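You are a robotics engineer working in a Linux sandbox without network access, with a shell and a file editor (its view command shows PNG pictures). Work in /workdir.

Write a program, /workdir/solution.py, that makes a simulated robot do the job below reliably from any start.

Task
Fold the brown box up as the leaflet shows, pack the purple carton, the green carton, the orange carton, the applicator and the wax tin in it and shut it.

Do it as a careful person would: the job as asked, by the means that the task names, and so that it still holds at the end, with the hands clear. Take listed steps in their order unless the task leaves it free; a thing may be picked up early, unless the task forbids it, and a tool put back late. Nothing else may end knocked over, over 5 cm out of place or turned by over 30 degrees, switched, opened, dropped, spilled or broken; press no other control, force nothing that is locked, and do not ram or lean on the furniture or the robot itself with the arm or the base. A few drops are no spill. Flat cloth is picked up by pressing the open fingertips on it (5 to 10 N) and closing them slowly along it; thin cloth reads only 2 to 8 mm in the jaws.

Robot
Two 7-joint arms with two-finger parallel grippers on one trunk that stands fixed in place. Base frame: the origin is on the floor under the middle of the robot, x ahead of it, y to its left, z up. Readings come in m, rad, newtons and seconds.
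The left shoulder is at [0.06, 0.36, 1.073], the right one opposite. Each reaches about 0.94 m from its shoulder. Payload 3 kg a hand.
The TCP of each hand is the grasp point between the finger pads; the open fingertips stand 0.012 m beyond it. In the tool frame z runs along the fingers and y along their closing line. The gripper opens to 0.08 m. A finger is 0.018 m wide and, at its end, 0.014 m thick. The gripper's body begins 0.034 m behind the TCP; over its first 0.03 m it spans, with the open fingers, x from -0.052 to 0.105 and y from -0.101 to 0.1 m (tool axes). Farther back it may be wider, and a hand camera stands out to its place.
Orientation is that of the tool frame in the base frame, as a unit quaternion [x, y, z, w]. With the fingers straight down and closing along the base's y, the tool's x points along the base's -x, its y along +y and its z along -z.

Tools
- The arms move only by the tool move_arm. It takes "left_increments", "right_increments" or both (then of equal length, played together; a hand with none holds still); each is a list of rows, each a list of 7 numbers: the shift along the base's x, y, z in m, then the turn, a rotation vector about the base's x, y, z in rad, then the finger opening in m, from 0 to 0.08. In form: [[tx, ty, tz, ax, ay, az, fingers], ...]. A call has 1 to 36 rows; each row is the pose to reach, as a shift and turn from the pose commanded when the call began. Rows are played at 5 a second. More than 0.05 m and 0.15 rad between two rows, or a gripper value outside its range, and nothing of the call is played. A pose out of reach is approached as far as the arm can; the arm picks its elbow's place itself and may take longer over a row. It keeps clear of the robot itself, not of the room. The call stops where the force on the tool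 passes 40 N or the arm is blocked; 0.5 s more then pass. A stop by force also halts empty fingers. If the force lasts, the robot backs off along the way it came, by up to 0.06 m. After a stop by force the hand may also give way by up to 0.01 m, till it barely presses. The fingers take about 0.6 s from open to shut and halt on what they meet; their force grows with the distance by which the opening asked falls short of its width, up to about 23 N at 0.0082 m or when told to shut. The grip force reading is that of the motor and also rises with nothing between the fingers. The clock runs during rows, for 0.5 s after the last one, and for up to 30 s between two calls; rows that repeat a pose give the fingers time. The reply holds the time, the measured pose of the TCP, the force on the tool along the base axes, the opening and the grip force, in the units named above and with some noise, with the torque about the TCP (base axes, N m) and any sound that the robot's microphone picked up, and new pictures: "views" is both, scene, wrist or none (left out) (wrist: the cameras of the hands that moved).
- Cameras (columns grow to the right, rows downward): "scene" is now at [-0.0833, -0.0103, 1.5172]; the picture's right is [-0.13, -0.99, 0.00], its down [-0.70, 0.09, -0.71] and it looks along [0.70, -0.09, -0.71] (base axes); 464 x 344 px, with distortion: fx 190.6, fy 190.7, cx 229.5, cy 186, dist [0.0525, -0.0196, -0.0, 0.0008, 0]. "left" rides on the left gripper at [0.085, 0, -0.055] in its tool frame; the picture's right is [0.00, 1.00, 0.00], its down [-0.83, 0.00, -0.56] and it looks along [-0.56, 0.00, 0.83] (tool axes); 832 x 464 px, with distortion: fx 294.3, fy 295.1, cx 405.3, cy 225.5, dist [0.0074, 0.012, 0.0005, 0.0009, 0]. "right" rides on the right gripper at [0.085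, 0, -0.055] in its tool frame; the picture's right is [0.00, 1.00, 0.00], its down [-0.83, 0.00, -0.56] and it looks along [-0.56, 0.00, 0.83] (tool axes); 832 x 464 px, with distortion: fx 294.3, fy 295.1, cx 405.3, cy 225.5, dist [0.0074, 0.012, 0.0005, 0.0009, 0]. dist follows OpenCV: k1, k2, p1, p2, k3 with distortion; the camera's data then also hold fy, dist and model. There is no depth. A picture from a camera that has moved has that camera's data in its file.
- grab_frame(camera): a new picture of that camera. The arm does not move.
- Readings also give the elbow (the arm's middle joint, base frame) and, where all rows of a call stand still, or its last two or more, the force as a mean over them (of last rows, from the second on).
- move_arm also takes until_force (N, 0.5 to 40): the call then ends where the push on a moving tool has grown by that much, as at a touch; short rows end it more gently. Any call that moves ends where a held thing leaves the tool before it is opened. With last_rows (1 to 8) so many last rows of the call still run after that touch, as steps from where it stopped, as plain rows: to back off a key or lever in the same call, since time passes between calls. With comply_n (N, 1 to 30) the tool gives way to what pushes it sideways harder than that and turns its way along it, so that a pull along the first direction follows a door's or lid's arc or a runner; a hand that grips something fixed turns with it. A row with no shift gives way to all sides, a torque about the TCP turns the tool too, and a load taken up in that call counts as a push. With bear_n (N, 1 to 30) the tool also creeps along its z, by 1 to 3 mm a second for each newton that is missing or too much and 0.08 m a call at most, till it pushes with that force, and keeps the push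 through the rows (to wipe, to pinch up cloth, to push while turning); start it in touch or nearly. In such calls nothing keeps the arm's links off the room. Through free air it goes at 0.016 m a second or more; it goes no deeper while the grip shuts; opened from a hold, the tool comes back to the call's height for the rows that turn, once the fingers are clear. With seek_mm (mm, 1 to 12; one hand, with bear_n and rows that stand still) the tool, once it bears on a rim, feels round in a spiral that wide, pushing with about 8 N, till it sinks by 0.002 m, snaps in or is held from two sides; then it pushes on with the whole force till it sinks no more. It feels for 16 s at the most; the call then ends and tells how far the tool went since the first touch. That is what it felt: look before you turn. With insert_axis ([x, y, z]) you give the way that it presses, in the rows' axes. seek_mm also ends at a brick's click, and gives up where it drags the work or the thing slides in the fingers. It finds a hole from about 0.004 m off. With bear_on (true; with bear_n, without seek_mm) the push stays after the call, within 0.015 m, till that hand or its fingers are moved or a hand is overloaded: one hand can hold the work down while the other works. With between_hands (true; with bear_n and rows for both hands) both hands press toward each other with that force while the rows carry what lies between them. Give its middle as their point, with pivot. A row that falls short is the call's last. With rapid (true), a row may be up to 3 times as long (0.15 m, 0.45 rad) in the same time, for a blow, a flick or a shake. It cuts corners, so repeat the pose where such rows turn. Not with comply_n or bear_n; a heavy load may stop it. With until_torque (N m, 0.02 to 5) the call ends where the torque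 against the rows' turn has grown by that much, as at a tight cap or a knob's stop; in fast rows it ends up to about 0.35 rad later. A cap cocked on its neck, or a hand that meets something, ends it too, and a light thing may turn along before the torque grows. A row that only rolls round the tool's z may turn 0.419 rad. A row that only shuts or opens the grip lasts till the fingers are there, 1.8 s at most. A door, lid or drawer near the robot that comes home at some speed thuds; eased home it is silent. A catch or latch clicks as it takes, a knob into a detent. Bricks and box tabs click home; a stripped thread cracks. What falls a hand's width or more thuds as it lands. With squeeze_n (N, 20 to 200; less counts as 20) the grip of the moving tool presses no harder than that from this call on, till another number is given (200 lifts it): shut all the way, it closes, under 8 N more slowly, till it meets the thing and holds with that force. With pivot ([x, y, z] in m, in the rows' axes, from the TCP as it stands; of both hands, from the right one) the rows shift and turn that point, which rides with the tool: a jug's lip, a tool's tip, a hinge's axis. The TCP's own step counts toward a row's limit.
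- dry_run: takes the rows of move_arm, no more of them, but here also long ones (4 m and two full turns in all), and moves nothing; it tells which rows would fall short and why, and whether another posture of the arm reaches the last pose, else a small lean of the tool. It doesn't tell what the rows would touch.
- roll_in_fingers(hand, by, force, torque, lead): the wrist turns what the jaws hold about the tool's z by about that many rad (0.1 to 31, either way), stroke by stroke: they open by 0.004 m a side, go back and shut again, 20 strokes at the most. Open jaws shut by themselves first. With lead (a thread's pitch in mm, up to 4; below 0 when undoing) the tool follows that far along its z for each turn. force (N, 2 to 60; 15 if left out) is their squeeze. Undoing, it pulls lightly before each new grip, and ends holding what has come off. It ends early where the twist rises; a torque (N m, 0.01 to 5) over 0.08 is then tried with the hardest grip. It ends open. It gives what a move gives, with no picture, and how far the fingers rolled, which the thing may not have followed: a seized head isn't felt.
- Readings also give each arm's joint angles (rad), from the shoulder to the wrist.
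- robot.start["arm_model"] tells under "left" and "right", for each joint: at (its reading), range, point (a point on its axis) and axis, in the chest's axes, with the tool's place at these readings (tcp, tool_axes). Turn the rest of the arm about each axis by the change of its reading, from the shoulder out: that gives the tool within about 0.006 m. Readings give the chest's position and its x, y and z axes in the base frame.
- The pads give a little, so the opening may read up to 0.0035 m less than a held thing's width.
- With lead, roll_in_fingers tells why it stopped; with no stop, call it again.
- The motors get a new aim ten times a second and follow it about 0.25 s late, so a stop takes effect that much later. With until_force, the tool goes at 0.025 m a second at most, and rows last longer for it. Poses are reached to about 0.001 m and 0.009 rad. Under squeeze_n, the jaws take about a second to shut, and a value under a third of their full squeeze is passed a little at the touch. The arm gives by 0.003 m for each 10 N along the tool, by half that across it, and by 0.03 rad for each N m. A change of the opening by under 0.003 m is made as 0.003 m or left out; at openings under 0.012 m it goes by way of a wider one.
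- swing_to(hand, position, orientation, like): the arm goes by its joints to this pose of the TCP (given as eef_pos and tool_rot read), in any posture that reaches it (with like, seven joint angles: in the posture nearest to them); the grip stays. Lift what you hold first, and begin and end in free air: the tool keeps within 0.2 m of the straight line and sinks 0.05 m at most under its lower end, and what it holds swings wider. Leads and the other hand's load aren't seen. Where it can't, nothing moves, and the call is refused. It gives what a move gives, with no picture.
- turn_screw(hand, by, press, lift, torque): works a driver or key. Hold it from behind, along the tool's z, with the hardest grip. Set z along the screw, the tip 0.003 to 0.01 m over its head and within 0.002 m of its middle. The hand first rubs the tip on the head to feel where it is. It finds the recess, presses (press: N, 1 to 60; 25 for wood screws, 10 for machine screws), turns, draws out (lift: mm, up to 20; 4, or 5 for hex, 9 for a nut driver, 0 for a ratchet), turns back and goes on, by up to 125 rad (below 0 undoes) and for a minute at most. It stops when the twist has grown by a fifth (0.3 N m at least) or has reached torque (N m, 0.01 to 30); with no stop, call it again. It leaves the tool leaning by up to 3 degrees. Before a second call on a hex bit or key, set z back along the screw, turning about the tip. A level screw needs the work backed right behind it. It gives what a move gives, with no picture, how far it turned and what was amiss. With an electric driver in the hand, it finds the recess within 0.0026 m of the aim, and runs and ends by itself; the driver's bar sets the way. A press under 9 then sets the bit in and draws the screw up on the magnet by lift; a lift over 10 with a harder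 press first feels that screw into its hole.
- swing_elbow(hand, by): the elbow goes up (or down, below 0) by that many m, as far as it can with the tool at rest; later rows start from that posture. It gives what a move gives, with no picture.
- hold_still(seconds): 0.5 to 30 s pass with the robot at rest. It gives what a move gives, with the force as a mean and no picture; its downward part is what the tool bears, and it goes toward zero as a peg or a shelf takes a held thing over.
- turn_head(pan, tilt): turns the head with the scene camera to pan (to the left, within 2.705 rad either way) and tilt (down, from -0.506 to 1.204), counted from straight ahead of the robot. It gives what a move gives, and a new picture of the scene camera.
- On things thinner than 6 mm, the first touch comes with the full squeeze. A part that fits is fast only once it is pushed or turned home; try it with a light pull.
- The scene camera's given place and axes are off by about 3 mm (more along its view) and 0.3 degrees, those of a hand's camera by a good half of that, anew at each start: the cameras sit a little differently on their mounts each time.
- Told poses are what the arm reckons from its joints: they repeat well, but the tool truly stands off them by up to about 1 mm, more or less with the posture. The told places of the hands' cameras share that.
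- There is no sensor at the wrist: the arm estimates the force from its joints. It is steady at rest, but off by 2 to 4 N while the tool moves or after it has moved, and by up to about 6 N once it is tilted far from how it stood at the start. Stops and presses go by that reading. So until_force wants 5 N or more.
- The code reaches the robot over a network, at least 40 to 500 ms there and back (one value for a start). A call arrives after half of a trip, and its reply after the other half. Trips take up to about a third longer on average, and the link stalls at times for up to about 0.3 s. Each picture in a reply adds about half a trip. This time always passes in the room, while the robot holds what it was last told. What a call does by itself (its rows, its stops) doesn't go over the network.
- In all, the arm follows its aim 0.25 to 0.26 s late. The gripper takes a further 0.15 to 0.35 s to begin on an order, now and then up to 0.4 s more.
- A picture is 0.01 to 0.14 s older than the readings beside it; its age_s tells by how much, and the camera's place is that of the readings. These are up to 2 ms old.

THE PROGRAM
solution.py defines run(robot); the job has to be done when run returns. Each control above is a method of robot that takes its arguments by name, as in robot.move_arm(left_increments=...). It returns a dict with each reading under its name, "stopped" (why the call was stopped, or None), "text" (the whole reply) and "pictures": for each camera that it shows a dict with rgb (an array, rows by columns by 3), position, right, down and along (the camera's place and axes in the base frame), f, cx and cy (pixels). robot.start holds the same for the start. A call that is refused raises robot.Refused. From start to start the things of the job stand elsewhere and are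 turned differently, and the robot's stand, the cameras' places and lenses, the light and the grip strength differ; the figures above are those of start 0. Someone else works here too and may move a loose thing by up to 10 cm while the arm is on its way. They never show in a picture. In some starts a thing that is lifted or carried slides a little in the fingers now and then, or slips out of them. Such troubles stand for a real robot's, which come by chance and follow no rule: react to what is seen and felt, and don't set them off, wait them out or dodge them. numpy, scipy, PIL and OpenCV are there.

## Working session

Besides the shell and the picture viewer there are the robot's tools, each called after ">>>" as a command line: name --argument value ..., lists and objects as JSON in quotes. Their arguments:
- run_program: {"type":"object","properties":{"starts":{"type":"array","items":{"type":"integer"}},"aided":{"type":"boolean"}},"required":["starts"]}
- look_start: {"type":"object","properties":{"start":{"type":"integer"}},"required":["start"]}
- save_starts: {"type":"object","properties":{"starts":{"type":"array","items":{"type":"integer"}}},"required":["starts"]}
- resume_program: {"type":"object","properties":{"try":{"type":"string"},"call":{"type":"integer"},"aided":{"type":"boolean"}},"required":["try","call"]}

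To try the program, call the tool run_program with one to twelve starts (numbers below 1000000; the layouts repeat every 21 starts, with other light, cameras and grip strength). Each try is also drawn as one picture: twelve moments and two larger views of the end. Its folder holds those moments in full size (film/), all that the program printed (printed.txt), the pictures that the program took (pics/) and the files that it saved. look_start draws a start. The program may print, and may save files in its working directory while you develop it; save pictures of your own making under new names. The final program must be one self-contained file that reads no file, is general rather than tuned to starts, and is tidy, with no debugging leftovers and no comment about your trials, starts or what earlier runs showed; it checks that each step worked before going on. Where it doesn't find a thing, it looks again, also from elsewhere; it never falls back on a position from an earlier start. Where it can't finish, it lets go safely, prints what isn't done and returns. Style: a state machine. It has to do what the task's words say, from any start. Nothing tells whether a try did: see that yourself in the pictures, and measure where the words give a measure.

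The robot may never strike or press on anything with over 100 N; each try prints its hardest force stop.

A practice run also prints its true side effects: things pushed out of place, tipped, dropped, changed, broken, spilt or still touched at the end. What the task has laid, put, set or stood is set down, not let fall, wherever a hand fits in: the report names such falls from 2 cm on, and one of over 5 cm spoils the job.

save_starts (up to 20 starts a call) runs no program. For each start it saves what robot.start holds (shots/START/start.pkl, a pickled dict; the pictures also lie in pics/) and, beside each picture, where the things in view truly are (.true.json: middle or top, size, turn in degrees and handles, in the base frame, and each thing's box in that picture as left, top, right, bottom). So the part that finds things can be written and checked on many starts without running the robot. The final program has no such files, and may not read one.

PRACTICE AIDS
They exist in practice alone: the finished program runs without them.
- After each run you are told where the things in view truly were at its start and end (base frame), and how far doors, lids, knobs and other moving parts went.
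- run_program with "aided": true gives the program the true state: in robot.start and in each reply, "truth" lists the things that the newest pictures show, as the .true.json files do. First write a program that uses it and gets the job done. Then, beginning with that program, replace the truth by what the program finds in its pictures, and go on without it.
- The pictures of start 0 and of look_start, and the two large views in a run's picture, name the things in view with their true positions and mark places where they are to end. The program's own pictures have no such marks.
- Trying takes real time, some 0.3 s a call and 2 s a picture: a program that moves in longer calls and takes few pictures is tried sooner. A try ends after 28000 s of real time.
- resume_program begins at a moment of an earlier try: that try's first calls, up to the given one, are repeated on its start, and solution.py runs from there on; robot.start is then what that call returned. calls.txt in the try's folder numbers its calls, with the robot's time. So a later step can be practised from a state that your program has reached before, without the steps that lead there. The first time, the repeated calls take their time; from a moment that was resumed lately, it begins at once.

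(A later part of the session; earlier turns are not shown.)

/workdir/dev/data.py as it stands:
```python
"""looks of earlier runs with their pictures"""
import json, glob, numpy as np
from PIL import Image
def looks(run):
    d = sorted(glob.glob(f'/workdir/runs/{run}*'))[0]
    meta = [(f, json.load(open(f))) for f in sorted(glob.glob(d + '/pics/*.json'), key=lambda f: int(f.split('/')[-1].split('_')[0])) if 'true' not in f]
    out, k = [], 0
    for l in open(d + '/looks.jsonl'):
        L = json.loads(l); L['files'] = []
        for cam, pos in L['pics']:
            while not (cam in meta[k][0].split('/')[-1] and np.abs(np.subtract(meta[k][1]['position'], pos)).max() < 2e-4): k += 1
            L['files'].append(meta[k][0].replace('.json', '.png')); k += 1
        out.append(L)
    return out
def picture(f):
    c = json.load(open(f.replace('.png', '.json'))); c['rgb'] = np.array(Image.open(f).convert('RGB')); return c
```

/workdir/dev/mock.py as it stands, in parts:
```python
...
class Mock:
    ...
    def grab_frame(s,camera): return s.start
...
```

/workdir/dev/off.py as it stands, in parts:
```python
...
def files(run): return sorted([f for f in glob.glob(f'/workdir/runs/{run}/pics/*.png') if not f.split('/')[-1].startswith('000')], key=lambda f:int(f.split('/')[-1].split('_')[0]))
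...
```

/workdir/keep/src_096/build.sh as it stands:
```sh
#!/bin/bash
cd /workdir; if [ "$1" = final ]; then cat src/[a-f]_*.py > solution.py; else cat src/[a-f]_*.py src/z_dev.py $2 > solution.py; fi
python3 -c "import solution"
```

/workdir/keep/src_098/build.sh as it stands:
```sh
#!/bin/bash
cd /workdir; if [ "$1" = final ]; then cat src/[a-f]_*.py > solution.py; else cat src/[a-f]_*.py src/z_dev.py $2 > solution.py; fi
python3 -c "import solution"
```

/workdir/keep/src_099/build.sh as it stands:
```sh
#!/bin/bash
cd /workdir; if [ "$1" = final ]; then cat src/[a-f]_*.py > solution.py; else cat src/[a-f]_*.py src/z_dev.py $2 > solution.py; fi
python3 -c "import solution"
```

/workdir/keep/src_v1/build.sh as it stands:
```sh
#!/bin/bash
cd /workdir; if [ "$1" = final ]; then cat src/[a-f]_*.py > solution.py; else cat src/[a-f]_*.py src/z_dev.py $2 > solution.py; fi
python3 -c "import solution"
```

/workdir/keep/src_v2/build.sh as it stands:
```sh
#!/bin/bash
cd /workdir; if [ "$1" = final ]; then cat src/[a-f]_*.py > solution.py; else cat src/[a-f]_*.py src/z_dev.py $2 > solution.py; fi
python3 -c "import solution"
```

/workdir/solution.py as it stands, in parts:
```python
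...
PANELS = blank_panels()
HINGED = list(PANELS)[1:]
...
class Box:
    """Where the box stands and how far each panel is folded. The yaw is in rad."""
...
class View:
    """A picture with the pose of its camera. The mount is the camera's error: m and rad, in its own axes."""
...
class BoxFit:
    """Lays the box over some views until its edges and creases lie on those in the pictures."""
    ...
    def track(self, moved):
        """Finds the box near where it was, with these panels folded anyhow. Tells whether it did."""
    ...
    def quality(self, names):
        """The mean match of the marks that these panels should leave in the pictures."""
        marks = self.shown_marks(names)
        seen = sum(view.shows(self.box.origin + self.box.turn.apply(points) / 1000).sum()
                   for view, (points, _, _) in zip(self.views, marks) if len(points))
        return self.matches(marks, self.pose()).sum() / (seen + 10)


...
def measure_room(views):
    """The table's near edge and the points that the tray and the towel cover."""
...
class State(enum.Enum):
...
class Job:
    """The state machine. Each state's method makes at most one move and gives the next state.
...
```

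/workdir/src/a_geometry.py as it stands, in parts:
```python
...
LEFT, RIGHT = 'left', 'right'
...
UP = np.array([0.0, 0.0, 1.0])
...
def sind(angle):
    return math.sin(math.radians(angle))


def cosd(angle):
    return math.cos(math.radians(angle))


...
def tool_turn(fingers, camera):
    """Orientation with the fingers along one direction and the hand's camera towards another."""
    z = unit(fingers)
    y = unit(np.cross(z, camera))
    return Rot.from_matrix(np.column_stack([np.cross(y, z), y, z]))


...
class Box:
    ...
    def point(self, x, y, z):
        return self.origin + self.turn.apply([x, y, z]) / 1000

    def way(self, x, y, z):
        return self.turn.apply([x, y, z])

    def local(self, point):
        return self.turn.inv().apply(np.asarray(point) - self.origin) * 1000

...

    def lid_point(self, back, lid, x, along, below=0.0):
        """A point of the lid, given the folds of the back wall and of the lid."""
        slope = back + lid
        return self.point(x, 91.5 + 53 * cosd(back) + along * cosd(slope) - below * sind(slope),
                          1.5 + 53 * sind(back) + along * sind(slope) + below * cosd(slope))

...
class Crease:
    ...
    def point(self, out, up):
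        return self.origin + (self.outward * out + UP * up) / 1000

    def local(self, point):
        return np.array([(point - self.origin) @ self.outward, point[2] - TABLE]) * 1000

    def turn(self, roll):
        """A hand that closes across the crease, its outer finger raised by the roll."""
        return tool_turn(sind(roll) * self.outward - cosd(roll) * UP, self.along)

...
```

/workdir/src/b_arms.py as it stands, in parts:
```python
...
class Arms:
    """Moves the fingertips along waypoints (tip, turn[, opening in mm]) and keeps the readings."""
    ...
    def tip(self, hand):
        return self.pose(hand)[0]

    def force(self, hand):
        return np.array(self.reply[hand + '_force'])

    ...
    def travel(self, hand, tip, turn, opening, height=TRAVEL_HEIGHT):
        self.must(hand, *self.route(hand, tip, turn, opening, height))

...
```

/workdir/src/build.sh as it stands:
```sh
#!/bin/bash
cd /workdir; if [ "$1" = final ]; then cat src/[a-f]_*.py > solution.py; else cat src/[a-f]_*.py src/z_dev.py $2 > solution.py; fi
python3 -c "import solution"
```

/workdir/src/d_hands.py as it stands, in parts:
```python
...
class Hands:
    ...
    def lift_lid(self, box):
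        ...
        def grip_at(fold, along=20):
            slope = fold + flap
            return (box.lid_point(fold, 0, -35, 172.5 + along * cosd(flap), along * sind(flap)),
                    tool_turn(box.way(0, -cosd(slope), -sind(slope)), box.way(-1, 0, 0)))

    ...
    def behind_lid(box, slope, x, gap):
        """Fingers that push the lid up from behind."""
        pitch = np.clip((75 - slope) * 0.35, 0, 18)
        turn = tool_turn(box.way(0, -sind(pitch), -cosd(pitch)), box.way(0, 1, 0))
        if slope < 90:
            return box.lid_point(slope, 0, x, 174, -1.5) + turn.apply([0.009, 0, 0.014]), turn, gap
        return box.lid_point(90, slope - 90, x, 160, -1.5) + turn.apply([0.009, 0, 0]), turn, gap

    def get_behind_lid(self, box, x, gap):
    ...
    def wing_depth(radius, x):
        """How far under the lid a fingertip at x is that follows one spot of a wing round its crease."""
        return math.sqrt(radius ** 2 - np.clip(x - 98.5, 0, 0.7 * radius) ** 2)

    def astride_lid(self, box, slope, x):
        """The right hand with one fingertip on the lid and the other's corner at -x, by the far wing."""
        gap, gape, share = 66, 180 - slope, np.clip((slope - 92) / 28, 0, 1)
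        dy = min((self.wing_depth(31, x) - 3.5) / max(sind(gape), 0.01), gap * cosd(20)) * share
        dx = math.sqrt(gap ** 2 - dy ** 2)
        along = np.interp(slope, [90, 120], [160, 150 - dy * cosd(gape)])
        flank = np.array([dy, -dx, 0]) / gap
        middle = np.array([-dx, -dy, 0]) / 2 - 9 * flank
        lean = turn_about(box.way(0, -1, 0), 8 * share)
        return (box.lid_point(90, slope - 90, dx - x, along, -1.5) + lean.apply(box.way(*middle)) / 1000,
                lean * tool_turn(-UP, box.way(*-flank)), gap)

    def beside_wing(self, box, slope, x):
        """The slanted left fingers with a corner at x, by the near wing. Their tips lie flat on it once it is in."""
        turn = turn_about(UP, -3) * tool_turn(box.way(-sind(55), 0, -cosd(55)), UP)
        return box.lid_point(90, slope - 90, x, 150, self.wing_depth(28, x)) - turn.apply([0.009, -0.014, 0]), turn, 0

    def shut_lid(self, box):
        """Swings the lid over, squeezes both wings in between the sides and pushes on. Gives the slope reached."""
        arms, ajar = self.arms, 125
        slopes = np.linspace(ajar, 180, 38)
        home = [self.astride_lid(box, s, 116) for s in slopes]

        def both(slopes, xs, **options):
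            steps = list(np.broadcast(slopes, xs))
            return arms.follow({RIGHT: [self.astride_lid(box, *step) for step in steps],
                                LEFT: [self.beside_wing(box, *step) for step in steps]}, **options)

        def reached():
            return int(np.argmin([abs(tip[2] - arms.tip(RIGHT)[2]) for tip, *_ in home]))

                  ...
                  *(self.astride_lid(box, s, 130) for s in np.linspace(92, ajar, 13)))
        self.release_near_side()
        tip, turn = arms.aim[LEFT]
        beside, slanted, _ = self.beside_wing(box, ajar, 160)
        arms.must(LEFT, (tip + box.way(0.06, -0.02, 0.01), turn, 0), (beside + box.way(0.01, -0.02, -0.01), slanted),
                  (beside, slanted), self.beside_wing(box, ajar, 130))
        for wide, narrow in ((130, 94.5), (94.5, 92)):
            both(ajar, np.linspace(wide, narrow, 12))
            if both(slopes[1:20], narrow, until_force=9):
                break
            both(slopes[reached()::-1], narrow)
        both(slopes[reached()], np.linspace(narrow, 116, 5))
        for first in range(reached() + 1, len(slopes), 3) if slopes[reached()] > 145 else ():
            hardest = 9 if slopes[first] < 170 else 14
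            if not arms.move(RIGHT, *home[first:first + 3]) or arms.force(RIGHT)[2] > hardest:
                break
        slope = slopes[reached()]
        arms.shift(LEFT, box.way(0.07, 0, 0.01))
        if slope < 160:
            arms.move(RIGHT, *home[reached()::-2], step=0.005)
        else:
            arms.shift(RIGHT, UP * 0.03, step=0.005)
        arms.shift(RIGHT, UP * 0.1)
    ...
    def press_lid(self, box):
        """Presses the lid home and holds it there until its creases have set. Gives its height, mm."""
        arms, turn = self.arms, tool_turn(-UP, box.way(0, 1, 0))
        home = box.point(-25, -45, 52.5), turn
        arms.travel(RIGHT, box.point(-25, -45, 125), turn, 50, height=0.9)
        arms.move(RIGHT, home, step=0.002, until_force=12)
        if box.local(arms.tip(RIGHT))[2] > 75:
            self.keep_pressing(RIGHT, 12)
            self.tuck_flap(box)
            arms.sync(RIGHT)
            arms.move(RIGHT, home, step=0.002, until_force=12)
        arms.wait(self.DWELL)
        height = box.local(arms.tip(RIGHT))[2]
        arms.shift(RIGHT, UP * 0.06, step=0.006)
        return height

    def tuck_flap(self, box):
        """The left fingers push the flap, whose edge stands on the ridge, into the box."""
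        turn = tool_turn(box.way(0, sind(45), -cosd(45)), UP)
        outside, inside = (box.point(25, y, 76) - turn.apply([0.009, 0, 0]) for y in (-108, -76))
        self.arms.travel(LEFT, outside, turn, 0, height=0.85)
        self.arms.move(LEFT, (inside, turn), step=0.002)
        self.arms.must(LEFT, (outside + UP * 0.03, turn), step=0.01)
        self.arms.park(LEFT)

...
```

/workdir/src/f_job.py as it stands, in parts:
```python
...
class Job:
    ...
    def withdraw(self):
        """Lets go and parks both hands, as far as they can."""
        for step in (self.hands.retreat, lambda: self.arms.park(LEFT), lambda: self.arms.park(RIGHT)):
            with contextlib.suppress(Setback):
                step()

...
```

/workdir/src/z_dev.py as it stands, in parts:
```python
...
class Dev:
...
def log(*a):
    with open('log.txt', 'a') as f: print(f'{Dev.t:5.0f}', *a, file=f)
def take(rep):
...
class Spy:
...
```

```bash
cd /workdir; python3 - <<'E'
import re
p='src/d_hands.py'; s=open(p).read()
def rep(a,b):
    global s
    assert s.count(a)==1,(a,s.count(a)); s=s.replace(a,b)
rep("""            return box.lid_point(slope, 0, x, 174, -1.5) + turn.apply([0.009, 0, 0.014]), turn, gap
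        return box.lid_point(90, slope - 90, x, 160, -1.5) + turn.apply([0.009, 0, 0]), turn, gap
""","""            return box.lid_point(slope, x, 174, -1.5) + turn.apply([0.009, 0, 0.014]), turn, gap
        return box.lid_point(slope, x, 160, -1.5) + turn.apply([0.009, 0, 0]), turn, gap
""")
rep("box.lid_point(90, slope - 90, dx - x, along, -1.5)","box.lid_point(slope, dx - x, along, -1.5)")
rep("box.lid_point(90, slope - 90, x, 150, self.wing_depth(28, x))","box.lid_point(slope, x, 150, self.wing_depth(28, x))")
rep("box.lid_point(fold, 0, -35, 172.5","box.lid_point(fold, -35, 172.5")
rep("""        arms, ajar = self.arms, 125
""","""        arms, ajar, entered = self.arms, 125, 140
""")
rep("""            if both(slopes[1:20], narrow, until_force=9):
                break
""","""            both(slopes[1:13], narrow, until_force=11)
            if slopes[reached()] > entered:
                both(slopes[reached() + 1:20], narrow, until_force=11)
                break
""")
rep("""if slopes[reached()] > 145 else ():
            hardest = 9 if slopes[first] < 170 else 14
""","""if slopes[reached()] > entered else ():
            hardest = 9 if 160 < slopes[first] < 170 else 14    # there the flap's edge passes the ridge
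""")
rep("if box.local(arms.tip(RIGHT))[2] > 75:","if 75 < box.local(arms.tip(RIGHT))[2] < 100:")
rep("box.way(0, sind(45), -cosd(45))","box.way(0, sind(60), -cosd(60))")
open(p,'w').write(s)
p='src/a_geometry.py'; s=open(p).read()
rep('''    def lid_point(self, back, lid, x, along, below=0.0):
        """A point of the lid, given the folds of the back wall and of the lid."""
        slope = back + lid
''','''    def lid_point(self, slope, x, along, below=0.0):
        """A point of the lid at this slope. The lid's own crease folds on only once the back wall stands."""
        back = min(90, slope - (self.folds['lid'] if self.folds['lid'] > 10 else 0))
''')
open(p,'w').write(s)
E
grep -n "lid_point" src/*.py; grep -h "lift_lid\|raise_back" -A3 runs/09[689]_start*/log.txt | grep "box " | sed -E 's/ +/ /g' | cut -c1-90 | head -50; grep -h "tuck_flap" -B6 -A4 runs/*/log.txt | cut -c1-170 | head -60
```

```text
src/a_geometry.py:171:    def lid_point(self, slope, x, along, below=0.0):
src/d_hands.py:447:            return (box.lid_point(fold, -35, 172.5 + along * cosd(flap), along * sind(flap)),
src/d_hands.py:463:            return box.lid_point(slope, x, 174, -1.5) + turn.apply([0.009, 0, 0.014]), turn, gap
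src/d_hands.py:464:        return box.lid_point(slope, x, 160, -1.5) + turn.apply([0.009, 0, 0]), turn, gap
src/d_hands.py:495:        return (box.lid_point(slope, dx - x, along, -1.5) + lean.apply(box.way(*middle)) / 1000,
src/d_hands.py:501:        return box.lid_point(slope, x, 150, self.wing_depth(28, x)) - turn.apply([0.009, -0.014, 0]), turn, 0
 1263 box (0.632,-0.188,+0.9) BW=15 FL=100 RS=90 q0.94
 1303 box (0.634,-0.188,+0.9) BW=29 E:LID+4 q0.89
 1316 box (0.634,-0.188,+1.0) q0.92
 1930 box (0.632,-0.188,+0.7) BW=15 q0.89
 1971 box (0.633,-0.187,+1.2) BW=29 E:LID+3 q0.84
 1984 box (0.633,-0.187,+1.3) q0.88
 1266 box (0.630,-0.192,+0.4) BW=15 FL=101 RS=90 E:BW-3 E:LID+4 q1.03
 1306 box (0.631,-0.191,+0.6) BW=29 E:LID+4 q0.94
 1319 box (0.631,-0.191,+0.6) q1.00
 1907 box (0.633,-0.186,+1.6) BW=15 q0.89
 1946 box (0.632,-0.187,+1.7) BW=30 q0.82
 1959 box (0.632,-0.186,+1.7) q0.88
 1467 box (0.628,-0.189,-0.1) BW=15 RS=90 E:BW-3 E:LID+4 q0.91
 1507 box (0.627,-0.189,+0.2) BW=29 E:LID+4 q0.85
 1520 box (0.627,-0.189,+0.3) q0.88
 1360 box (0.623,-0.184,+1.7) BW=15 q0.92
 1403 box (0.623,-0.185,+1.5) BW=30 q0.86
 1417 box (0.623,-0.184,+1.4) q0.89
 1308 box (0.632,-0.189,+0.5) BW=15 RS=90 q0.92
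 1349 box (0.633,-0.189,+0.7) BW=29 E:LID+4 q0.88
 1362 box (0.633,-0.189,+0.7) q0.92
 1406 box (0.633,-0.219,+0.3) BW=15 q0.93
 1453 box (0.633,-0.220,+0.4) BW=30 q0.87
 1467 box (0.633,-0.219,+0.3) q0.98
 1310 box (0.627,-0.188,+2.9) BW=15 FL=100 RS=90 q0.92
 1350 box (0.628,-0.187,+3.1) BW=29 E:LID+3 q0.91
 1362 box (0.628,-0.186,+3.1) q0.96
 1341 box (0.628,-0.201,+2.8) BW=14 FL=100 E:LID+4 q0.96
 1382 box (0.628,-0.200,+3.1) BW=29 E:LID+3 q0.93
 1394 box (0.628,-0.200,+3.1) q0.96
 1437 box (0.631,-0.189,+0.2) BW=15 FL=100 q0.97
 1476 box (0.632,-0.189,+0.8) BW=29 E:LID+3 q0.90
 1488 box (0.632,-0.188,+0.8) q0.94
 1338 box (0.630,-0.191,+0.2) BW=15 q0.95
 1382 box (0.629,-0.191,+0.4) BW=30 q0.86
 1395 box (0.629,-0.191,+0.5) q0.94
 1302 box (0.669,-0.284,+0.7) BW=14 E:BW-5 E:LID+7 q0.94
 1344 box (0.670,-0.284,+0.8) BW=29 E:LID+4 q0.91
 1356 box (0.670,-0.284,+0.8) q0.94
 1380 box (0.667,-0.237,-0.0) BW=14 FL=100 E:LID+4 q0.96
 1421 box (0.667,-0.236,-0.0) BW=29 E:LID+4 q0.90
 1434 box (0.667,-0.236,+0.0) q0.96
 1490 box (0.633,-0.296,+0.4) BW=14 E:LID+3 q0.91
 1533 box (0.634,-0.296,+0.6) BW=29 q0.84
 1546 box (0.634,-0.296,+0.7) q0.90
 1359 box (0.661,-0.196,+0.0) BW=15 FL=100 E:BW-3 E:LID+4 q0.86
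 1400 box (0.661,-0.196,+0.3) BW=29 E:LID+4 q0.85
 1413 box (0.661,-0.196,+0.3) q0.87
 1327 box (0.631,-0.174,+0.3) BW=14 E:LID+4 q0.89
 1366 box (0.632,-0.174,+0.5) BW=29 E:LID+3 q0.84
 1748    moved green carton [0.624, -0.32, 0.752] -> [0.633, -0.32, 0.752] 95.0 0
 1748    moved orange carton [0.673, -0.252, 0.753] -> [0.678, -0.247, 0.753] 94.0 0
 1748    moved applicator [0.621, -0.247, 0.754] -> [0.626, -0.246, 0.754] 94.0 0
 1748    moved wax tin [0.712, -0.325, 0.753] -> [0.721, -0.319, 0.753] 149.0 0
 1748    parked left [ 1.15 -0.79 -1.17  2.5  -0.8   1.17 -1.06]
 1755    box (0.677,-0.279,+5.0) FW=90 WT=91 IW=88 BW=90 LID=75 FL=95 RS=90 RW=88 RFE=90 RBE=88 LS=89 LW=88 LFE=90 LBE=90 E(1.6,-0.7,-0.5) E:LID-3 q0.58
 1755 tuck_flap call 5
 1777    short left [ 0.646 -0.167  0.809] by 0.086 0.26 stretch 0.617 F [-1.  0. -1.] ['tuck_flap', 'travel', 'must', 'move'] [2.859, -1.159, -2.089, 1.747, -0.525, 0.29
 1777    lost SETBACK the left hand did not arrive (out of reach)
 1793    STOP stopped in row 33 (left hand): the arm was blocked (forearm on something ou
 1795    STOP stopped in row 3 (left hand): the arm was blocked (forearm on something out
 1795    lost SETBACK the left hand did not arrive (stopped in row 3 (left hand): the arm was blocked (forearm on something outside); the commanded pose is now
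 1800    STOP stopped in row 3 (left hand): the arm was blocked; the commanded pose is no
 1803    STOP stopped in row 4 (left hand): the arm was blocked; the commanded pose is no
 1803    lost SETBACK the left hand did not arrive (stopped in row 4 (left hand): the arm was blocked; the commanded pose is now the measured one)
 1805    STOP stopped in row 4 (left hand): the arm was blocked (forearm on something out
 1814    box (0.677,-0.279,+5.0) RBE=90 E(2.0,-1.4,0.0) E:LW-8 q0.79
 1814 tuck_flap call 29
 1836    short left [ 0.645 -0.166  0.809] by 0.088 0.28 stretch 0.615 F [-2.  1. -1.] ['tuck_flap', 'travel', 'must', 'move'] [2.855, -1.141, -2.098, 1.766, -0.524, 0.28
 1836    lost SETBACK the left hand did not arrive (out of reach)
 1852    STOP stopped in row 32 (left hand): the arm was blocked (forearm on something ou
 1854    STOP stopped in row 3 (left hand): the arm was blocked; the commanded pose is no
 1854    lost SETBACK the left hand did not arrive (stopped in row 3 (left hand): the arm was blocked; the commanded pose is now the measured one)
 1859    STOP stopped in row 4 (left hand): the arm was blocked; the commanded pose is no
 1863    STOP stopped in row 4 (left hand): the arm was blocked (forearm on something out
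 1863    lost SETBACK the left hand did not arrive (stopped in row 4 (left hand): the arm was blocked (forearm on something outside); the commanded pose is now
 1869    box (0.677,-0.279,+5.0)  E(2.1,-1.3,-0.0) E:LW-10 q0.77
 1869 tuck_flap call 50
 1893    short left [ 0.645 -0.166  0.809] by 0.088 0.28 stretch 0.615 F [-2.  1. -0.] ['tuck_flap', 'travel', 'must', 'move'] [2.855, -1.147, -2.096, 1.765, -0.532, 0.28
 1893    lost SETBACK the left hand did not arrive (out of reach)
 1910    STOP stopped in row 2 (left hand): the arm was blocked (forearm on something out
 1919    box (0.678,-0.279,+5.0) LID=84 E(2.9,-1.0,0.3) E:LID-10 E:LW-8 q0.79
 1919 tuck_flap call 67
 1940    short left [ 0.645 -0.167  0.809] by 0.089 0.29 stretch 0.615 F [-2.  2. -2.] ['tuck_flap', 'travel', 'must', 'move'] [2.857, -1.129, -2.105, 1.778, -0.532, 0.26
 1940    lost SETBACK the left hand did not arrive (out of reach)
 1955    STOP stopped in row 32 (left hand): the arm was blocked (forearm on something ou
 1957    STOP stopped in row 3 (left hand): the arm was blocked; the commanded pose is no
 1957    lost SETBACK the left hand did not arrive (stopped in row 3 (left hand): the arm was blocked; the commanded pose is now the measured one)
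--
 1748    moved applicator [0.621, -0.247, 0.754] -> [0.626, -0.246, 0.754] 94.0 0
 1754    parked left [-2.06  0.69  2.02  2.51 -0.7   1.09 -1.13]
 1762    box (0.677,-0.279,+5.0) FW=90 WT=91 IW=88 BW=90 LID=75 FL=95 RS=90 RW=88 RFE=90 RBE=90 LS=89 LW=88 LFE=90 LBE=90 q0.71
 1762 press_lid call 6
 1776 tuck_flap call 9
 1788    tucked (0.678,-0.279,+5.0)  0 [-2. -3. 11.] [-4. 10. -1.]
 1809    -> 53.00000000000004
 1815    NOBOX (0.678,-0.280,+5.0) LID=91 q0.21
 1828    box (0.678,-0.280,+5.0)  E:BW+3 E:LID-4 E:RW-8 q0.59
```

```bash
cd /workdir; src/build.sh final; cp solution.py tmp/new3.py; cat > tmp/reg.py <<'E'
import sys, time; sys.path.insert(0,'/workdir/dev'); sys.path.insert(0,'/workdir/tmp')
import data, new3 as S, numpy as np, math, cv2
cv2.setNumThreads(1)
SH=dict(zip(['near side','far side','near front ear','near back ear','far front ear','far back ear','front','ridge','inner','back','lid','flap','near wing','far wing'],'RS LS RFE RBE LFE LBE FW WT IW BW LID FL RW LW'.split()))
def err(e,t,moved):
    d=np.hypot(e[0]-t[0],e[1]-t[1])*1000
    return f'd{d:.1f} '+' '.join(f'{SH[n]}{e[3][n]-t[3][n]:+.0f}' for n in SH if abs(e[3][n]-t[3][n])>(2.5 if n in moved else 6) and not (t[3]['front']>80 and n in S.FRONT_EARS+['ridge','inner']))
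for run in sys.argv[1:]:
    for L in data.looks(run):
        if L['kind']!='box' or not L['true']: continue
        moved=L['moved']
        if not any(S.PANELS[n].parent in moved for n in moved): continue
        V=[S.View(data.picture(f),np.array(L['mount'])) for f in L['files'][-2:]]
        t0=time.time(); fit=S.BoxFit(V,S.Box(*L['prior']),open_lid='lid' in moved and L['true'][3]['lid']<50); ok=fit.track(moved)
        e=[*fit.box.origin[:2],fit.box.yaw,fit.box.folds]
        a,b=err(L['est'],L['true'],moved),err(e,L['true'],moved)
        print(run,int(L['t']),moved[:2],f"T(BW{L['true'][3]['back']:.0f} LID{L['true'][3]['lid']:.0f} FW{L['true'][3]['front']:.0f})",'old',L['ok'],a,'| new',ok,b,f'q{fit.quality(S.PANELS):.2f} {time.time()-t0:.0f}s',flush=True)
E
(python3 tmp/reg.py 099_start22 099_start23 099_start24 099_start25 099_start26 099_start28 099_start29 099_start30 098_start11 098_start13 098_start14 098_start15 098_start18 098_start19 096_start15 096_start14 > tmp/reg.txt 2>&1 &) 
cat > tmp/res34.py <<'E'

def run(robot):
    take(robot.start); job = Dev.job = Job(Spy(robot)); A=job.arms
    f=dict.fromkeys(HINGED,90.); f.update({'back':30,'lid':-1,'flap':101,'near wing':52,'far wing':54,'near back ear':85,'far back ear':85})
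    job.box = Box(.6270,-.1889,math.pi+math.radians(.4),f)
    job.eyes.mount[RIGHT]=np.array([0.0009,0.0003,0.0002,-0.0023,-0.0001,0.0004])
    import sys; sys.path.insert(0,'/workdir/dev'); import off, data
    F=off.files('101_start34'); k=[i for i,f in enumerate(F) if 'left' in f][0]
    V=[View(data.picture(f)) for f in F[:k+1]]
    job.eyes.room=measure_room(V[:k-4]+V[k-1:])
    job.state=State.SHUT
    try: job.run(); print('END', job.state, Dev.t); log('END', job.state)
    except Exception as e:
        log(traceback.format_exc()[-900:]); print('FAILED', repr(e)[:200])
E
src/build.sh dev tmp/res34.py
```

```text
(no output)
```

>>> resume_program --try "101_start34" --call 800 --aided true

```text
start 34: the program ran to its end; ended at 2183 s after 39 calls; force stops 0; side effects: none; picture: runs/105_start34/film.png
truly, at the start (base frame, m): brown box middle [0.676, -0.224, 0.741], turned -173.0 degrees; purple carton middle [0.589, 0.235, 0.757], turned -115.0 degrees; brown box inside top [0.676, -0.226, 0.743], turned -173.0 degrees; green carton middle [0.648, 0.207, 0.753], turned -115.0 degrees; orange carton middle [0.705, 0.18, 0.754], turned -115.0 degrees; applicator middle [0.759, 0.155, 0.755], turned -115.0 degrees; wax tin middle [0.818, 0.127, 0.754], turned -115.0 degrees; blue goods tray middle [0.702, 0.182, 0.744], turned -115.0 degrees; brown box right side middle [0.548, -0.239, 0.741], turned to 0.0 degrees (shut 90.0, open 0.0); brown box right front ear middle [0.535, -0.122, 0.741], turned to -0.0 degrees (shut 90.0, open 0.0); brown box front wall middle [0.662, -0.107, 0.741], turned to -0.0 degrees (shut 90.0, open 0.0); brown box wall top middle [0.659, -0.077, 0.741], turned to -0.0 degrees (shut 90.0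, open 0.0); brown box inner wall middle [0.655, -0.048, 0.741], turned to -0.0 degrees (shut 90.0, open 0.0); brown box right back ear middle [0.562, -0.356, 0.741], turned to 0.0 degrees (shut 90.0, open 0.0); brown box back wall middle [0.689, -0.342, 0.741], turned to -0.0 degrees (shut 90.0, open 0.0); brown box left side middle [0.803, -0.21, 0.741], turned to 0.0 degrees (shut 90.0, open 0.0)
truly, at the end (base frame, m): brown box middle [0.633, -0.188, 0.741], turned -176.0 degrees; purple carton middle [0.683, -0.157, 0.756], turned -85.0 degrees; green carton middle [0.588, -0.235, 0.752], turned -87.0 degrees; orange carton middle [0.634, -0.164, 0.753], turned -86.0 degrees; applicator middle [0.581, -0.159, 0.754], turned -86.0 degrees; wax tin middle [0.677, -0.236, 0.753], turned -97.0 degrees; teal towel middle [0.698, -0.72, 0.759], its own corners [[0.714, -0.713, 0.741], [0.76, -0.8, 0.741], [0.714, -0.752, 0.791], [0.6, -0.624, 0.741]], 29% lying open; brown box right back ear middle [0.567, -0.281, 0.768], turned to 90.0 degrees (shut 90.0, open 0.0); blue goods tray middle [0.702, 0.182, 0.744], turned -115.0 degrees; brown box back wall middle [0.639, -0.279, 0.768], turned to 90.4 degrees (shut 90.0, open 0.0)
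truly, parts that move: brown box right side turns from 90 (shut) to 0 (open) degrees: 0 at the start, 0 to 89.8 on the way, 89.4 at the end; brown box right front ear turns from 90 (shut) to 0 (open) degrees: -0 at the start, -0 to 89.6 on the way, 89.6 at the end; brown box front wall turns from 90 (shut) to 0 (open) degrees: -0 at the start, -0 to 89.5 on the way, 89.5 at the end; brown box wall top turns from 90 (shut) to 0 (open) degrees: -0 at the start, -0 to 90 on the way, 90 at the end; brown box inner wall turns from 90 (shut) to 0 (open) degrees: -0 at the start, -0 to 89.3 on the way, 89.3 at the end; brown box right back ear turns from 90 (shut) to 0 (open) degrees: 0 at the start, 0 to 90 on the way, 90 at the end; brown box back wall turns from 90 (shut) to 0 (open) degrees: -0 at the start, -0 to 90.4 on the way, 90.4 at the end; brown box left side turns from 90 (shut) to 0 (open) degrees: 0 at the start, 0 to 89.4 on the way, 89.4 at the end
END State.DONE 2182.8
```

```bash
cd /workdir; cat runs/105_start34/log.txt | cut -c1-200; cat tmp/reg.txt
```

```text
 2071 shut_lid call 0
 2108    moved purple carton [0.68, -0.158, 0.756] -> [0.683, -0.157, 0.756] -85.0 0
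 2108    moved green carton [0.585, -0.235, 0.752] -> [0.588, -0.235, 0.752] -87.0 0
 2108    moved orange carton [0.631, -0.165, 0.753] -> [0.634, -0.164, 0.753] -86.0 0
 2108    moved applicator [0.578, -0.159, 0.754] -> [0.581, -0.159, 0.754] -86.0 0
 2108    moved wax tin [0.674, -0.236, 0.753] -> [0.677, -0.235, 0.753] -97.0 0
 2119    -> 178.51351351351352
 2130    parked left [-2.06  0.69  2.02  2.51 -0.7   1.1  -1.13]
 2137    box (0.633,-0.188,+4.0) FW=90 WT=90 IW=89 BW=90 LID=89 FL=101 RS=89 RW=88 RFE=90 RBE=90 LS=89 LW=88 LBE=90 q1.01
 2137 press_lid call 27
 2165    -> 53.50011989748759
 2170    box (0.633,-0.188,+4.0) LFE=90 q0.92
 2183    parked right [-1.96  1.41  1.87  2.25 -1.26  1.7  -1.24]
 2183 END State.DONE
099_start22 808 ['front', 'ridge'] T(BW0 LID-0 FW30) old True d1.2  | new True d1.2  q0.93 4s
099_start22 865 ['front', 'ridge'] T(BW-0 LID0 FW90) old True d1.8  | new True d1.8  q0.92 4s
099_start22 1437 ['back', 'lid'] T(BW15 LID-1 FW90) old True d0.2  | new True d0.2  q0.97 4s
099_start22 1476 ['back', 'lid'] T(BW29 LID-1 FW90) old True d0.8 LID+3 | new True d0.7  q0.90 4s
099_start22 1993 ['back', 'lid'] T(BW90 LID90 FW90) old True d0.9 BW+16 LID-16 | new True d1.2  q0.92 4s
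099_start22 2023 ['back', 'lid'] T(BW90 LID91 FW90) old True d0.8  | new True d0.8  q0.93 4s
099_start23 749 ['front', 'ridge'] T(BW0 LID-0 FW31) old True d1.0  | new True d1.0  q0.94 4s
099_start23 842 ['front', 'ridge'] T(BW-0 LID0 FW90) old True d1.1  | new True d1.1  q1.00 4s
099_start23 1338 ['back', 'lid'] T(BW15 LID-1 FW90) old True d1.2  | new True d1.2  q0.95 4s
099_start23 1381 ['back', 'lid'] T(BW30 LID-0 FW90) old True d1.1  | new True d1.1  q0.86 4s
099_start23 1980 ['back', 'lid'] T(BW90 LID90 FW90) old True d1.3 BW+15 LID-16 | new True d0.8  q1.09 4s
099_start23 2013 ['back', 'lid'] T(BW90 LID91 FW90) old True d0.8  | new True d0.8  q0.98 4s
099_start24 765 ['front', 'ridge'] T(BW0 LID-0 FW30) old True d1.2 RBE+11 FW-3 | new True d1.2 RBE+11 FW-3 q0.86 4s
099_start24 840 ['front', 'ridge'] T(BW-0 LID0 FW90) old True d1.5  | new True d1.1  q0.95 4s
099_start24 1302 ['back', 'lid'] T(BW14 LID-1 FW90) old True d0.3 BW-5 LID+7 | new True d0.3  q0.97 3s
099_start24 1343 ['back', 'lid'] T(BW29 LID-0 FW90) old True d0.4 LID+4 | new True d0.5 BW-4 LID+6 q0.93 3s
099_start24 1724 ['back', 'lid'] T(BW90 LID90 FW90) old True d1.4  | new True d1.4  q0.94 4s
099_start24 1761 ['back', 'lid'] T(BW90 LID91 FW90) old True d0.6 LW-8 | new True d0.6 LW-8 q0.94 4s
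099_start25 859 ['front', 'ridge'] T(BW0 LID-0 FW31) old True d0.9  | new True d0.9  q0.94 4s
099_start25 918 ['front', 'ridge'] T(BW-0 LID0 FW90) old True d0.9  | new True d1.3  q1.00 4s
099_start25 1380 ['back', 'lid'] T(BW14 LID-1 FW90) old True d1.0 LID+4 | new True d1.0  q0.96 3s
099_start25 1421 ['back', 'lid'] T(BW29 LID-0 FW90) old True d1.2 LID+4 | new True d1.2 LID+4 q0.90 4s
099_start25 1901 ['back', 'lid'] T(BW90 LID89 FW90) old True d1.1  | new True d1.1  q0.95 4s
099_start25 1933 ['back', 'lid'] T(BW90 LID91 FW90) old True d1.2  | new True d1.2  q0.90 4s
099_start26 806 ['front', 'ridge'] T(BW0 LID-0 FW30) old True d0.8  | new True d0.8  q0.89 4s
099_start26 872 ['front', 'ridge'] T(BW-0 LID0 FW90) old True d1.0  | new True d0.8  q0.94 4s
099_start26 1489 ['back', 'lid'] T(BW14 LID-1 FW90) old True d0.5 LID+3 | new True d0.6  q0.92 4s
099_start26 1532 ['back', 'lid'] T(BW29 LID-0 FW90) old True d0.6  | new True d0.6  q0.85 4s
099_start26 2015 ['back', 'lid'] T(BW90 LID90 FW90) old True d0.9 BW+15 LID-16 | new True d0.7  q1.00 4s
099_start26 2046 ['back', 'lid'] T(BW90 LID91 FW90) old True d0.7  | new True d0.7  q0.87 4s
099_start28 816 ['front', 'ridge'] T(BW0 LID-0 FW32) old True d0.9 RBE+11 | new True d0.9 RBE+11 q0.85 4s
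099_start28 877 ['front', 'ridge'] T(BW-0 LID0 FW90) old True d0.2  | new True d0.5  q0.93 5s
```

View /workdir/runs/105_start34/film.png

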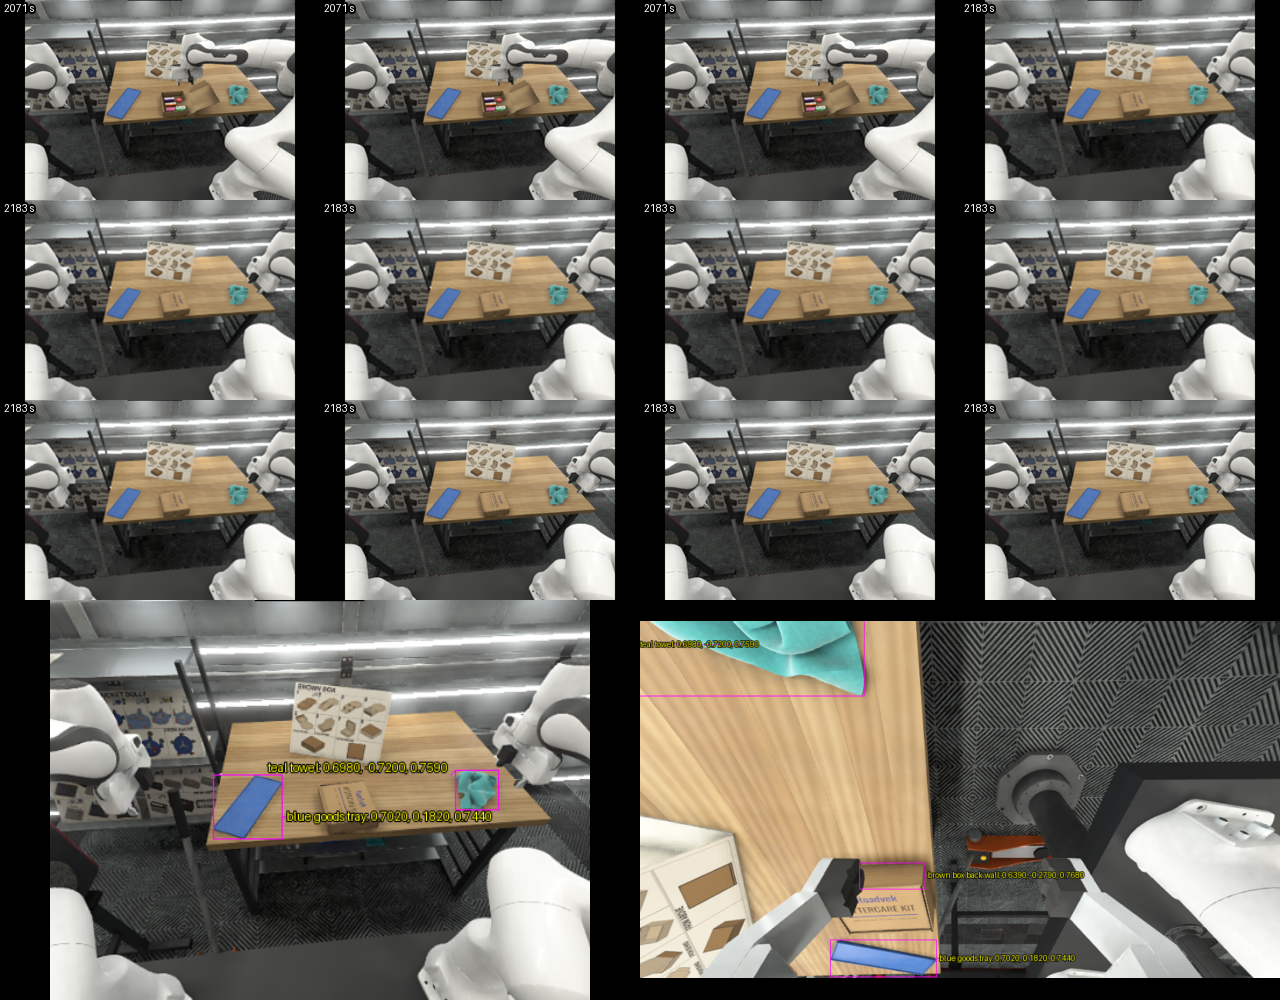

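```bash
cd /workdir; cat > tmp/res34b.py <<'E'

_follow = Arms.follow; Dev.n = 0
def follow(self, waypoints, **o):
    if o.get('until_force') == 11 and Dev.n < 2:
        Dev.n += 1; waypoints = {h: w[:8] for h, w in waypoints.items()}
    return _follow(self, waypoints, **o)
Arms.follow = follow
def run(robot):
    take(robot.start); job = Dev.job = Job(Spy(robot)); A=job.arms
    f=dict.fromkeys(HINGED,90.); f.update({'back':30,'lid':-1,'flap':101,'near wing':52,'far wing':54,'near back ear':85,'far back ear':85})
    job.box = Box(.6270,-.1889,math.pi+math.radians(.4),f)
    job.eyes.mount[RIGHT]=np.array([0.0009,0.0003,0.0002,-0.0023,-0.0001,0.0004])
    import sys; sys.path.insert(0,'/workdir/dev'); import off, data
    F=off.files('101_start34'); k=[i for i,f in enumerate(F) if 'left' in f][0]
    V=[View(data.picture(f)) for f in F[:k+1]]
    job.eyes.room=measure_room(V[:k-4]+V[k-1:])
    job.state=State.SHUT
    try:
        job.run(); print('END', job.state, Dev.t); log('END', job.state)
        box=job.box
        A.travel(RIGHT, box.point(-25,-45,88), tool_turn(-UP, box.way(0,1,0)), 50, height=0.9)
        _m=A.must
        def must(hand,*w,**o):
            if o.get('step')==0.01:
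                log('in', box.local(A.tip(LEFT)), A.force(LEFT), A.force(RIGHT)); robot.grab_frame(camera='scene'); robot.grab_frame(camera='left')
            return _m(hand,*w,**o)
        A.must=must
        job.hands.tuck_flap(box); log('tucked'); job.withdraw()
    except Exception as e:
        log(traceback.format_exc()[-900:]); print('FAILED', repr(e)[:200])
E
src/build.sh dev tmp/res34b.py
```

```text
(no output)
```

>>> resume_program --try "101_start34" --call 800 --aided true

```text
start 34: the program ran to its end; ended at 2282 s after 75 calls; force stops 0; side effects: none; picture: runs/106_start34/film.png
truly, at the start (base frame, m): brown box middle [0.676, -0.224, 0.741], turned -173.0 degrees; purple carton middle [0.589, 0.235, 0.757], turned -115.0 degrees; brown box inside top [0.676, -0.226, 0.743], turned -173.0 degrees; green carton middle [0.648, 0.207, 0.753], turned -115.0 degrees; orange carton middle [0.705, 0.18, 0.754], turned -115.0 degrees; applicator middle [0.759, 0.155, 0.755], turned -115.0 degrees; wax tin middle [0.818, 0.127, 0.754], turned -115.0 degrees; blue goods tray middle [0.702, 0.182, 0.744], turned -115.0 degrees; brown box right side middle [0.548, -0.239, 0.741], turned to 0.0 degrees (shut 90.0, open 0.0); brown box right front ear middle [0.535, -0.122, 0.741], turned to -0.0 degrees (shut 90.0, open 0.0); brown box front wall middle [0.662, -0.107, 0.741], turned to -0.0 degrees (shut 90.0, open 0.0); brown box wall top middle [0.659, -0.077, 0.741], turned to -0.0 degrees (shut 90.0, open 0.0); brown box inner wall middle [0.655, -0.048, 0.741], turned to -0.0 degrees (shut 90.0, open 0.0); brown box right back ear middle [0.562, -0.356, 0.741], turned to 0.0 degrees (shut 90.0, open 0.0); brown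 box back wall middle [0.689, -0.342, 0.741], turned to -0.0 degrees (shut 90.0, open 0.0); brown box left side middle [0.803, -0.21, 0.741], turned to 0.0 degrees (shut 90.0, open 0.0)
truly, at the end (base frame, m): brown box middle [0.637, -0.179, 0.741], turned -177.0 degrees; teal towel middle [0.698, -0.72, 0.759], its own corners [[0.714, -0.713, 0.741], [0.76, -0.8, 0.741], [0.714, -0.752, 0.791], [0.6, -0.624, 0.741]], 29% lying open; blue goods tray middle [0.702, 0.182, 0.744], turned -115.0 degrees; brown box back wall middle [0.641, -0.27, 0.768], turned to 90.5 degrees (shut 90.0, open 0.0)
truly, parts that move: brown box right side turns from 90 (shut) to 0 (open) degrees: 0 at the start, 0 to 89.9 on the way, 89.3 at the end; brown box right front ear turns from 90 (shut) to 0 (open) degrees: -0 at the start, -0 to 89.6 on the way, 89.6 at the end; brown box front wall turns from 90 (shut) to 0 (open) degrees: -0 at the start, -0 to 89.5 on the way, 89.5 at the end; brown box wall top turns from 90 (shut) to 0 (open) degrees: -0 at the start, -0 to 90 on the way, 89.9 at the end; brown box inner wall turns from 90 (shut) to 0 (open) degrees: -0 at the start, -0 to 89.4 on the way, 89.4 at the end; brown box right back ear turns from 90 (shut) to 0 (open) degrees: 0 at the start, 0 to 90 on the way, 90 at the end; brown box back wall turns from 90 (shut) to 0 (open) degrees: -0 at the start, -0 to 90.5 on the way, 90.5 at the end; brown box left side turns from 90 (shut) to 0 (open) degrees: 0 at the start, 0 to 89.3 on the way, 89.3 at the end
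END State.DONE 2247.8
```

```bash
cd /workdir; cat runs/106_start34/log.txt | grep -v moved | cut -c1-200; sed -n '33,200p' tmp/reg.txt | cut -c1-150
```

```text
 2071 shut_lid call 0
 2117    -> 126.48648648648648
 2128    parked left [-2.06  0.69  2.02  2.52 -0.7   1.09 -1.13]
 2135    box (0.630,-0.181,+1.5) FW=90 WT=90 IW=89 BW=37 LID=18 FL=101 RS=90 RW=53 RFE=90 RBE=87 LS=89 LW=62 LFE=90 LBE=85 q0.92
 2135 shut_lid call 24
 2186    -> 178.51351351351352
 2204    box (0.637,-0.179,+3.0) BW=90 LID=89 RW=88 RBE=90 LW=88 LBE=90 q1.00
 2204 press_lid call 51
 2229    -> 53.700047979752476
 2235    box (0.637,-0.179,+3.0)  q0.95
 2248    parked right [-1.99  1.35  1.85  2.26 -1.23  1.64 -1.26]
 2248 END State.DONE
 2252 tuck_flap call 64
 2264 in [ 25.306 -80.813  67.823] [-0.5 -0.8  0.2] [ 1.3 -0.9  0.4]
 2275 tucked
099_start28 1359 ['back', 'lid'] T(BW15 LID-1 FW90) old True d0.6 BW-3 LID+4 | new True d0.6  q0.86 4s
099_start28 1400 ['back', 'lid'] T(BW29 LID-0 FW90) old True d0.7 LID+4 | new True d0.7 LID+4 q0.85 4s
099_start28 1998 ['back', 'lid'] T(BW90 LID89 FW90) old True d0.7  | new True d0.7  q1.09 4s
099_start28 2030 ['back', 'lid'] T(BW90 LID90 FW90) old True d0.4 LW-10 | new True d0.4 LW-10 q1.00 4s
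099_start29 839 ['front', 'ridge'] T(BW-0 LID0 FW31) old True d1.2  | new True d1.2  q0.91 4s
099_start29 897 ['front', 'ridge'] T(BW-0 LID0 FW90) old True d0.9  | new True d1.1  q0.93 4s
099_start29 1326 ['back', 'lid'] T(BW14 LID-1 FW90) old True d0.7 LID+4 | new True d0.7  q0.92 4s
099_start29 1366 ['back', 'lid'] T(BW29 LID-1 FW90) old True d0.5 LID+3 | new True d0.5 LID+3 q0.84 4s
099_start29 1901 ['back', 'lid'] T(BW90 LID89 FW90) old True d0.8 FL-22 | new True d0.8 FL-22 q1.02 4s
099_start29 1932 ['back', 'lid'] T(BW90 LID91 FW90) old True d0.3 FL-25 | new True d0.3 FL-25 q0.91 4s
099_start30 809 ['front', 'ridge'] T(BW0 LID-0 FW31) old True d0.6 FW-3 | new True d0.6 FW-3 q0.86 4s
099_start30 915 ['front', 'ridge'] T(BW-0 LID0 FW52) old True d0.5 RFE+10 LFE+9 WT-19 IW+19 | new True d0.9 RFE+8 LFE+9 WT-4 IW+6 q1.02 4s
099_start30 1018 ['front', 'ridge'] T(BW-0 LID0 FW90) old True d1.3  | new True d1.0  q0.91 4s
099_start30 1061 ['front', 'ridge'] T(BW-0 LID0 FW90) old True d1.4  | new True d1.5  q1.05 4s
099_start30 1485 ['back', 'lid'] T(BW15 LID-1 FW90) old True d0.7  | new True d0.7  q0.92 4s
099_start30 1528 ['back', 'lid'] T(BW29 LID-0 FW90) old True d0.4  | new True d0.4  q0.89 3s
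099_start30 2152 ['back', 'lid'] T(BW90 LID89 FW90) old True d2.9 BW+4 LID-4 | new True d2.4  q0.98 4s
099_start30 2184 ['back', 'lid'] T(BW90 LID91 FW90) old True d3.0 LID-4 | new True d3.0 LID-4 q0.99 4s
098_start11 901 ['front', 'ridge'] T(BW0 LID-0 FW33) old True d0.6 FW-3 WT+7 | new True d0.6 FW-3 WT+7 q0.90 4s
098_start11 1001 ['front', 'ridge'] T(BW-0 LID0 FW90) old True d1.2  | new True d0.8  q0.87 4s
098_start11 1466 ['back', 'lid'] T(BW15 LID-1 FW90) old True d0.2 BW-3 LID+4 | new True d0.2  q0.93 4s
098_start11 1507 ['back', 'lid'] T(BW29 LID-0 FW90) old True d0.5 LID+4 | new True d0.5 LID+4 q0.85 4s
098_start11 2105 ['back', 'lid'] T(BW90 LID89 FW90) old True d1.0 BW+18 LID-19 | new True d0.8  q1.03 4s
098_start11 2135 ['back', 'lid'] T(BW90 LID90 FW90) old True d2.3  | new True d0.1  q0.94 6s
098_start13 771 ['front', 'ridge'] T(BW0 LID-0 FW31) old True d0.7  | new True d0.7  q1.02 4s
098_start13 883 ['front', 'ridge'] T(BW0 LID-0 FW50) old True d0.9 LFE+6 FW+4 WT-22 IW+17 | new True d0.7 LFE+6 WT-8 IW+5 q0.93 4s
098_start13 943 ['front', 'ridge'] T(BW-0 LID0 FW90) old True d0.6  | new True d0.5  q0.97 4s
098_start13 1360 ['back', 'lid'] T(BW15 LID-1 FW90) old True d0.7  | new True d0.7  q0.92 4s
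098_start13 1403 ['back', 'lid'] T(BW30 LID-0 FW90) old True d0.7  | new True d0.7  q0.86 4s
098_start13 1989 ['back', 'lid'] T(BW90 LID89 FW90) old True d0.8 BW+13 LID-13 | new True d1.1  q0.91 4s
098_start13 2022 ['back', 'lid'] T(BW90 LID91 FW90) old True d0.7  | new True d0.7  q0.92 4s
098_start14 746 ['front', 'ridge'] T(BW0 LID-0 FW31) old True d0.8 WT-3 | new True d0.8 WT-3 q0.89 4s
098_start14 806 ['front', 'ridge'] T(BW-0 LID0 FW90) old True d0.6  | new True d0.7  q0.92 4s
098_start14 1308 ['back', 'lid'] T(BW15 LID-1 FW90) old True d1.3  | new True d1.3  q0.92 3s
098_start14 1349 ['back', 'lid'] T(BW29 LID-0 FW90) old True d1.2 LID+4 | new True d1.2 LID+4 q0.88 4s
098_start14 1965 ['back', 'lid'] T(BW90 LID90 FW90) old True d1.5  | new True d1.5  q1.00 4s
098_start14 1998 ['back', 'lid'] T(BW90 LID91 FW90) old True d0.4  | new True d0.4  q0.92 4s
098_start15 736 ['front', 'ridge'] T(BW0 LID-0 FW32) old True d1.0  | new True d1.0  q0.96 4s
098_start15 849 ['front', 'ridge'] T(BW-0 LID-0 FW50) old True d1.0 RFE+8 LFE+8 FW+4 WT-45 IW+47 | new True d1.0 RFE+8 LFE+8 FW+4 WT-45 IW+47 q1.00 4s
098_start15 962 ['front', 'ridge'] T(BW-0 LID0 FW90) old True d1.5  | new True d1.1  q0.99 4s
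098_start15 1405 ['back', 'lid'] T(BW15 LID-1 FW90) old True d1.1  | new True d1.1  q0.93 4s
098_start15 1452 ['back', 'lid'] T(BW30 LID-0 FW90) old True d1.1  | new True d1.1  q0.87 4s
098_start15 2031 ['back', 'lid'] T(BW90 LID89 FW90) old True d1.5 BW+15 LID-16 | new True d2.1  q1.02 4s
098_start15 2064 ['back', 'lid'] T(BW90 LID91 FW90) old True d1.1  | new True d1.1  q0.92 4s
098_start18 792 ['front', 'ridge'] T(BW0 LID-0 FW32) old True d0.8 WT-3 | new True d0.8 WT-3 q0.99 3s
098_start18 866 ['front', 'ridge'] T(BW-0 LID0 FW90) old True d1.5  | new True d1.1  q1.04 4s
098_start18 1310 ['back', 'lid'] T(BW15 LID-1 FW90) old True d0.6  | new True d0.6  q0.92 4s
098_start18 1349 ['back', 'lid'] T(BW29 LID-1 FW90) old True d0.4 LID+3 | new True d0.3  q0.91 4s
098_start18 1880 ['back', 'lid'] T(BW90 LID89 FW90) old True d1.4  | new True d1.4  q0.95 4s
098_start18 1910 ['back', 'lid'] T(BW90 LID91 FW90) old True d1.2  | new True d1.2  q0.95 4s
098_start19 831 ['front', 'ridge'] T(BW-0 LID0 FW33) old True d1.8 FW-3 | new True d1.8 FW-3 q0.99 4s
098_start19 930 ['front', 'ridge'] T(BW-0 LID0 FW90) old True d2.2  | new True d1.7  q1.00 4s
098_start19 1341 ['back', 'lid'] T(BW14 LID-1 FW90) old True d1.0 LID+4 | new True d1.1  q0.99 4s
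098_start19 1381 ['back', 'lid'] T(BW29 LID-1 FW90) old True d1.3 LID+3 | new True d1.3 LID+3 q0.93 4s
```

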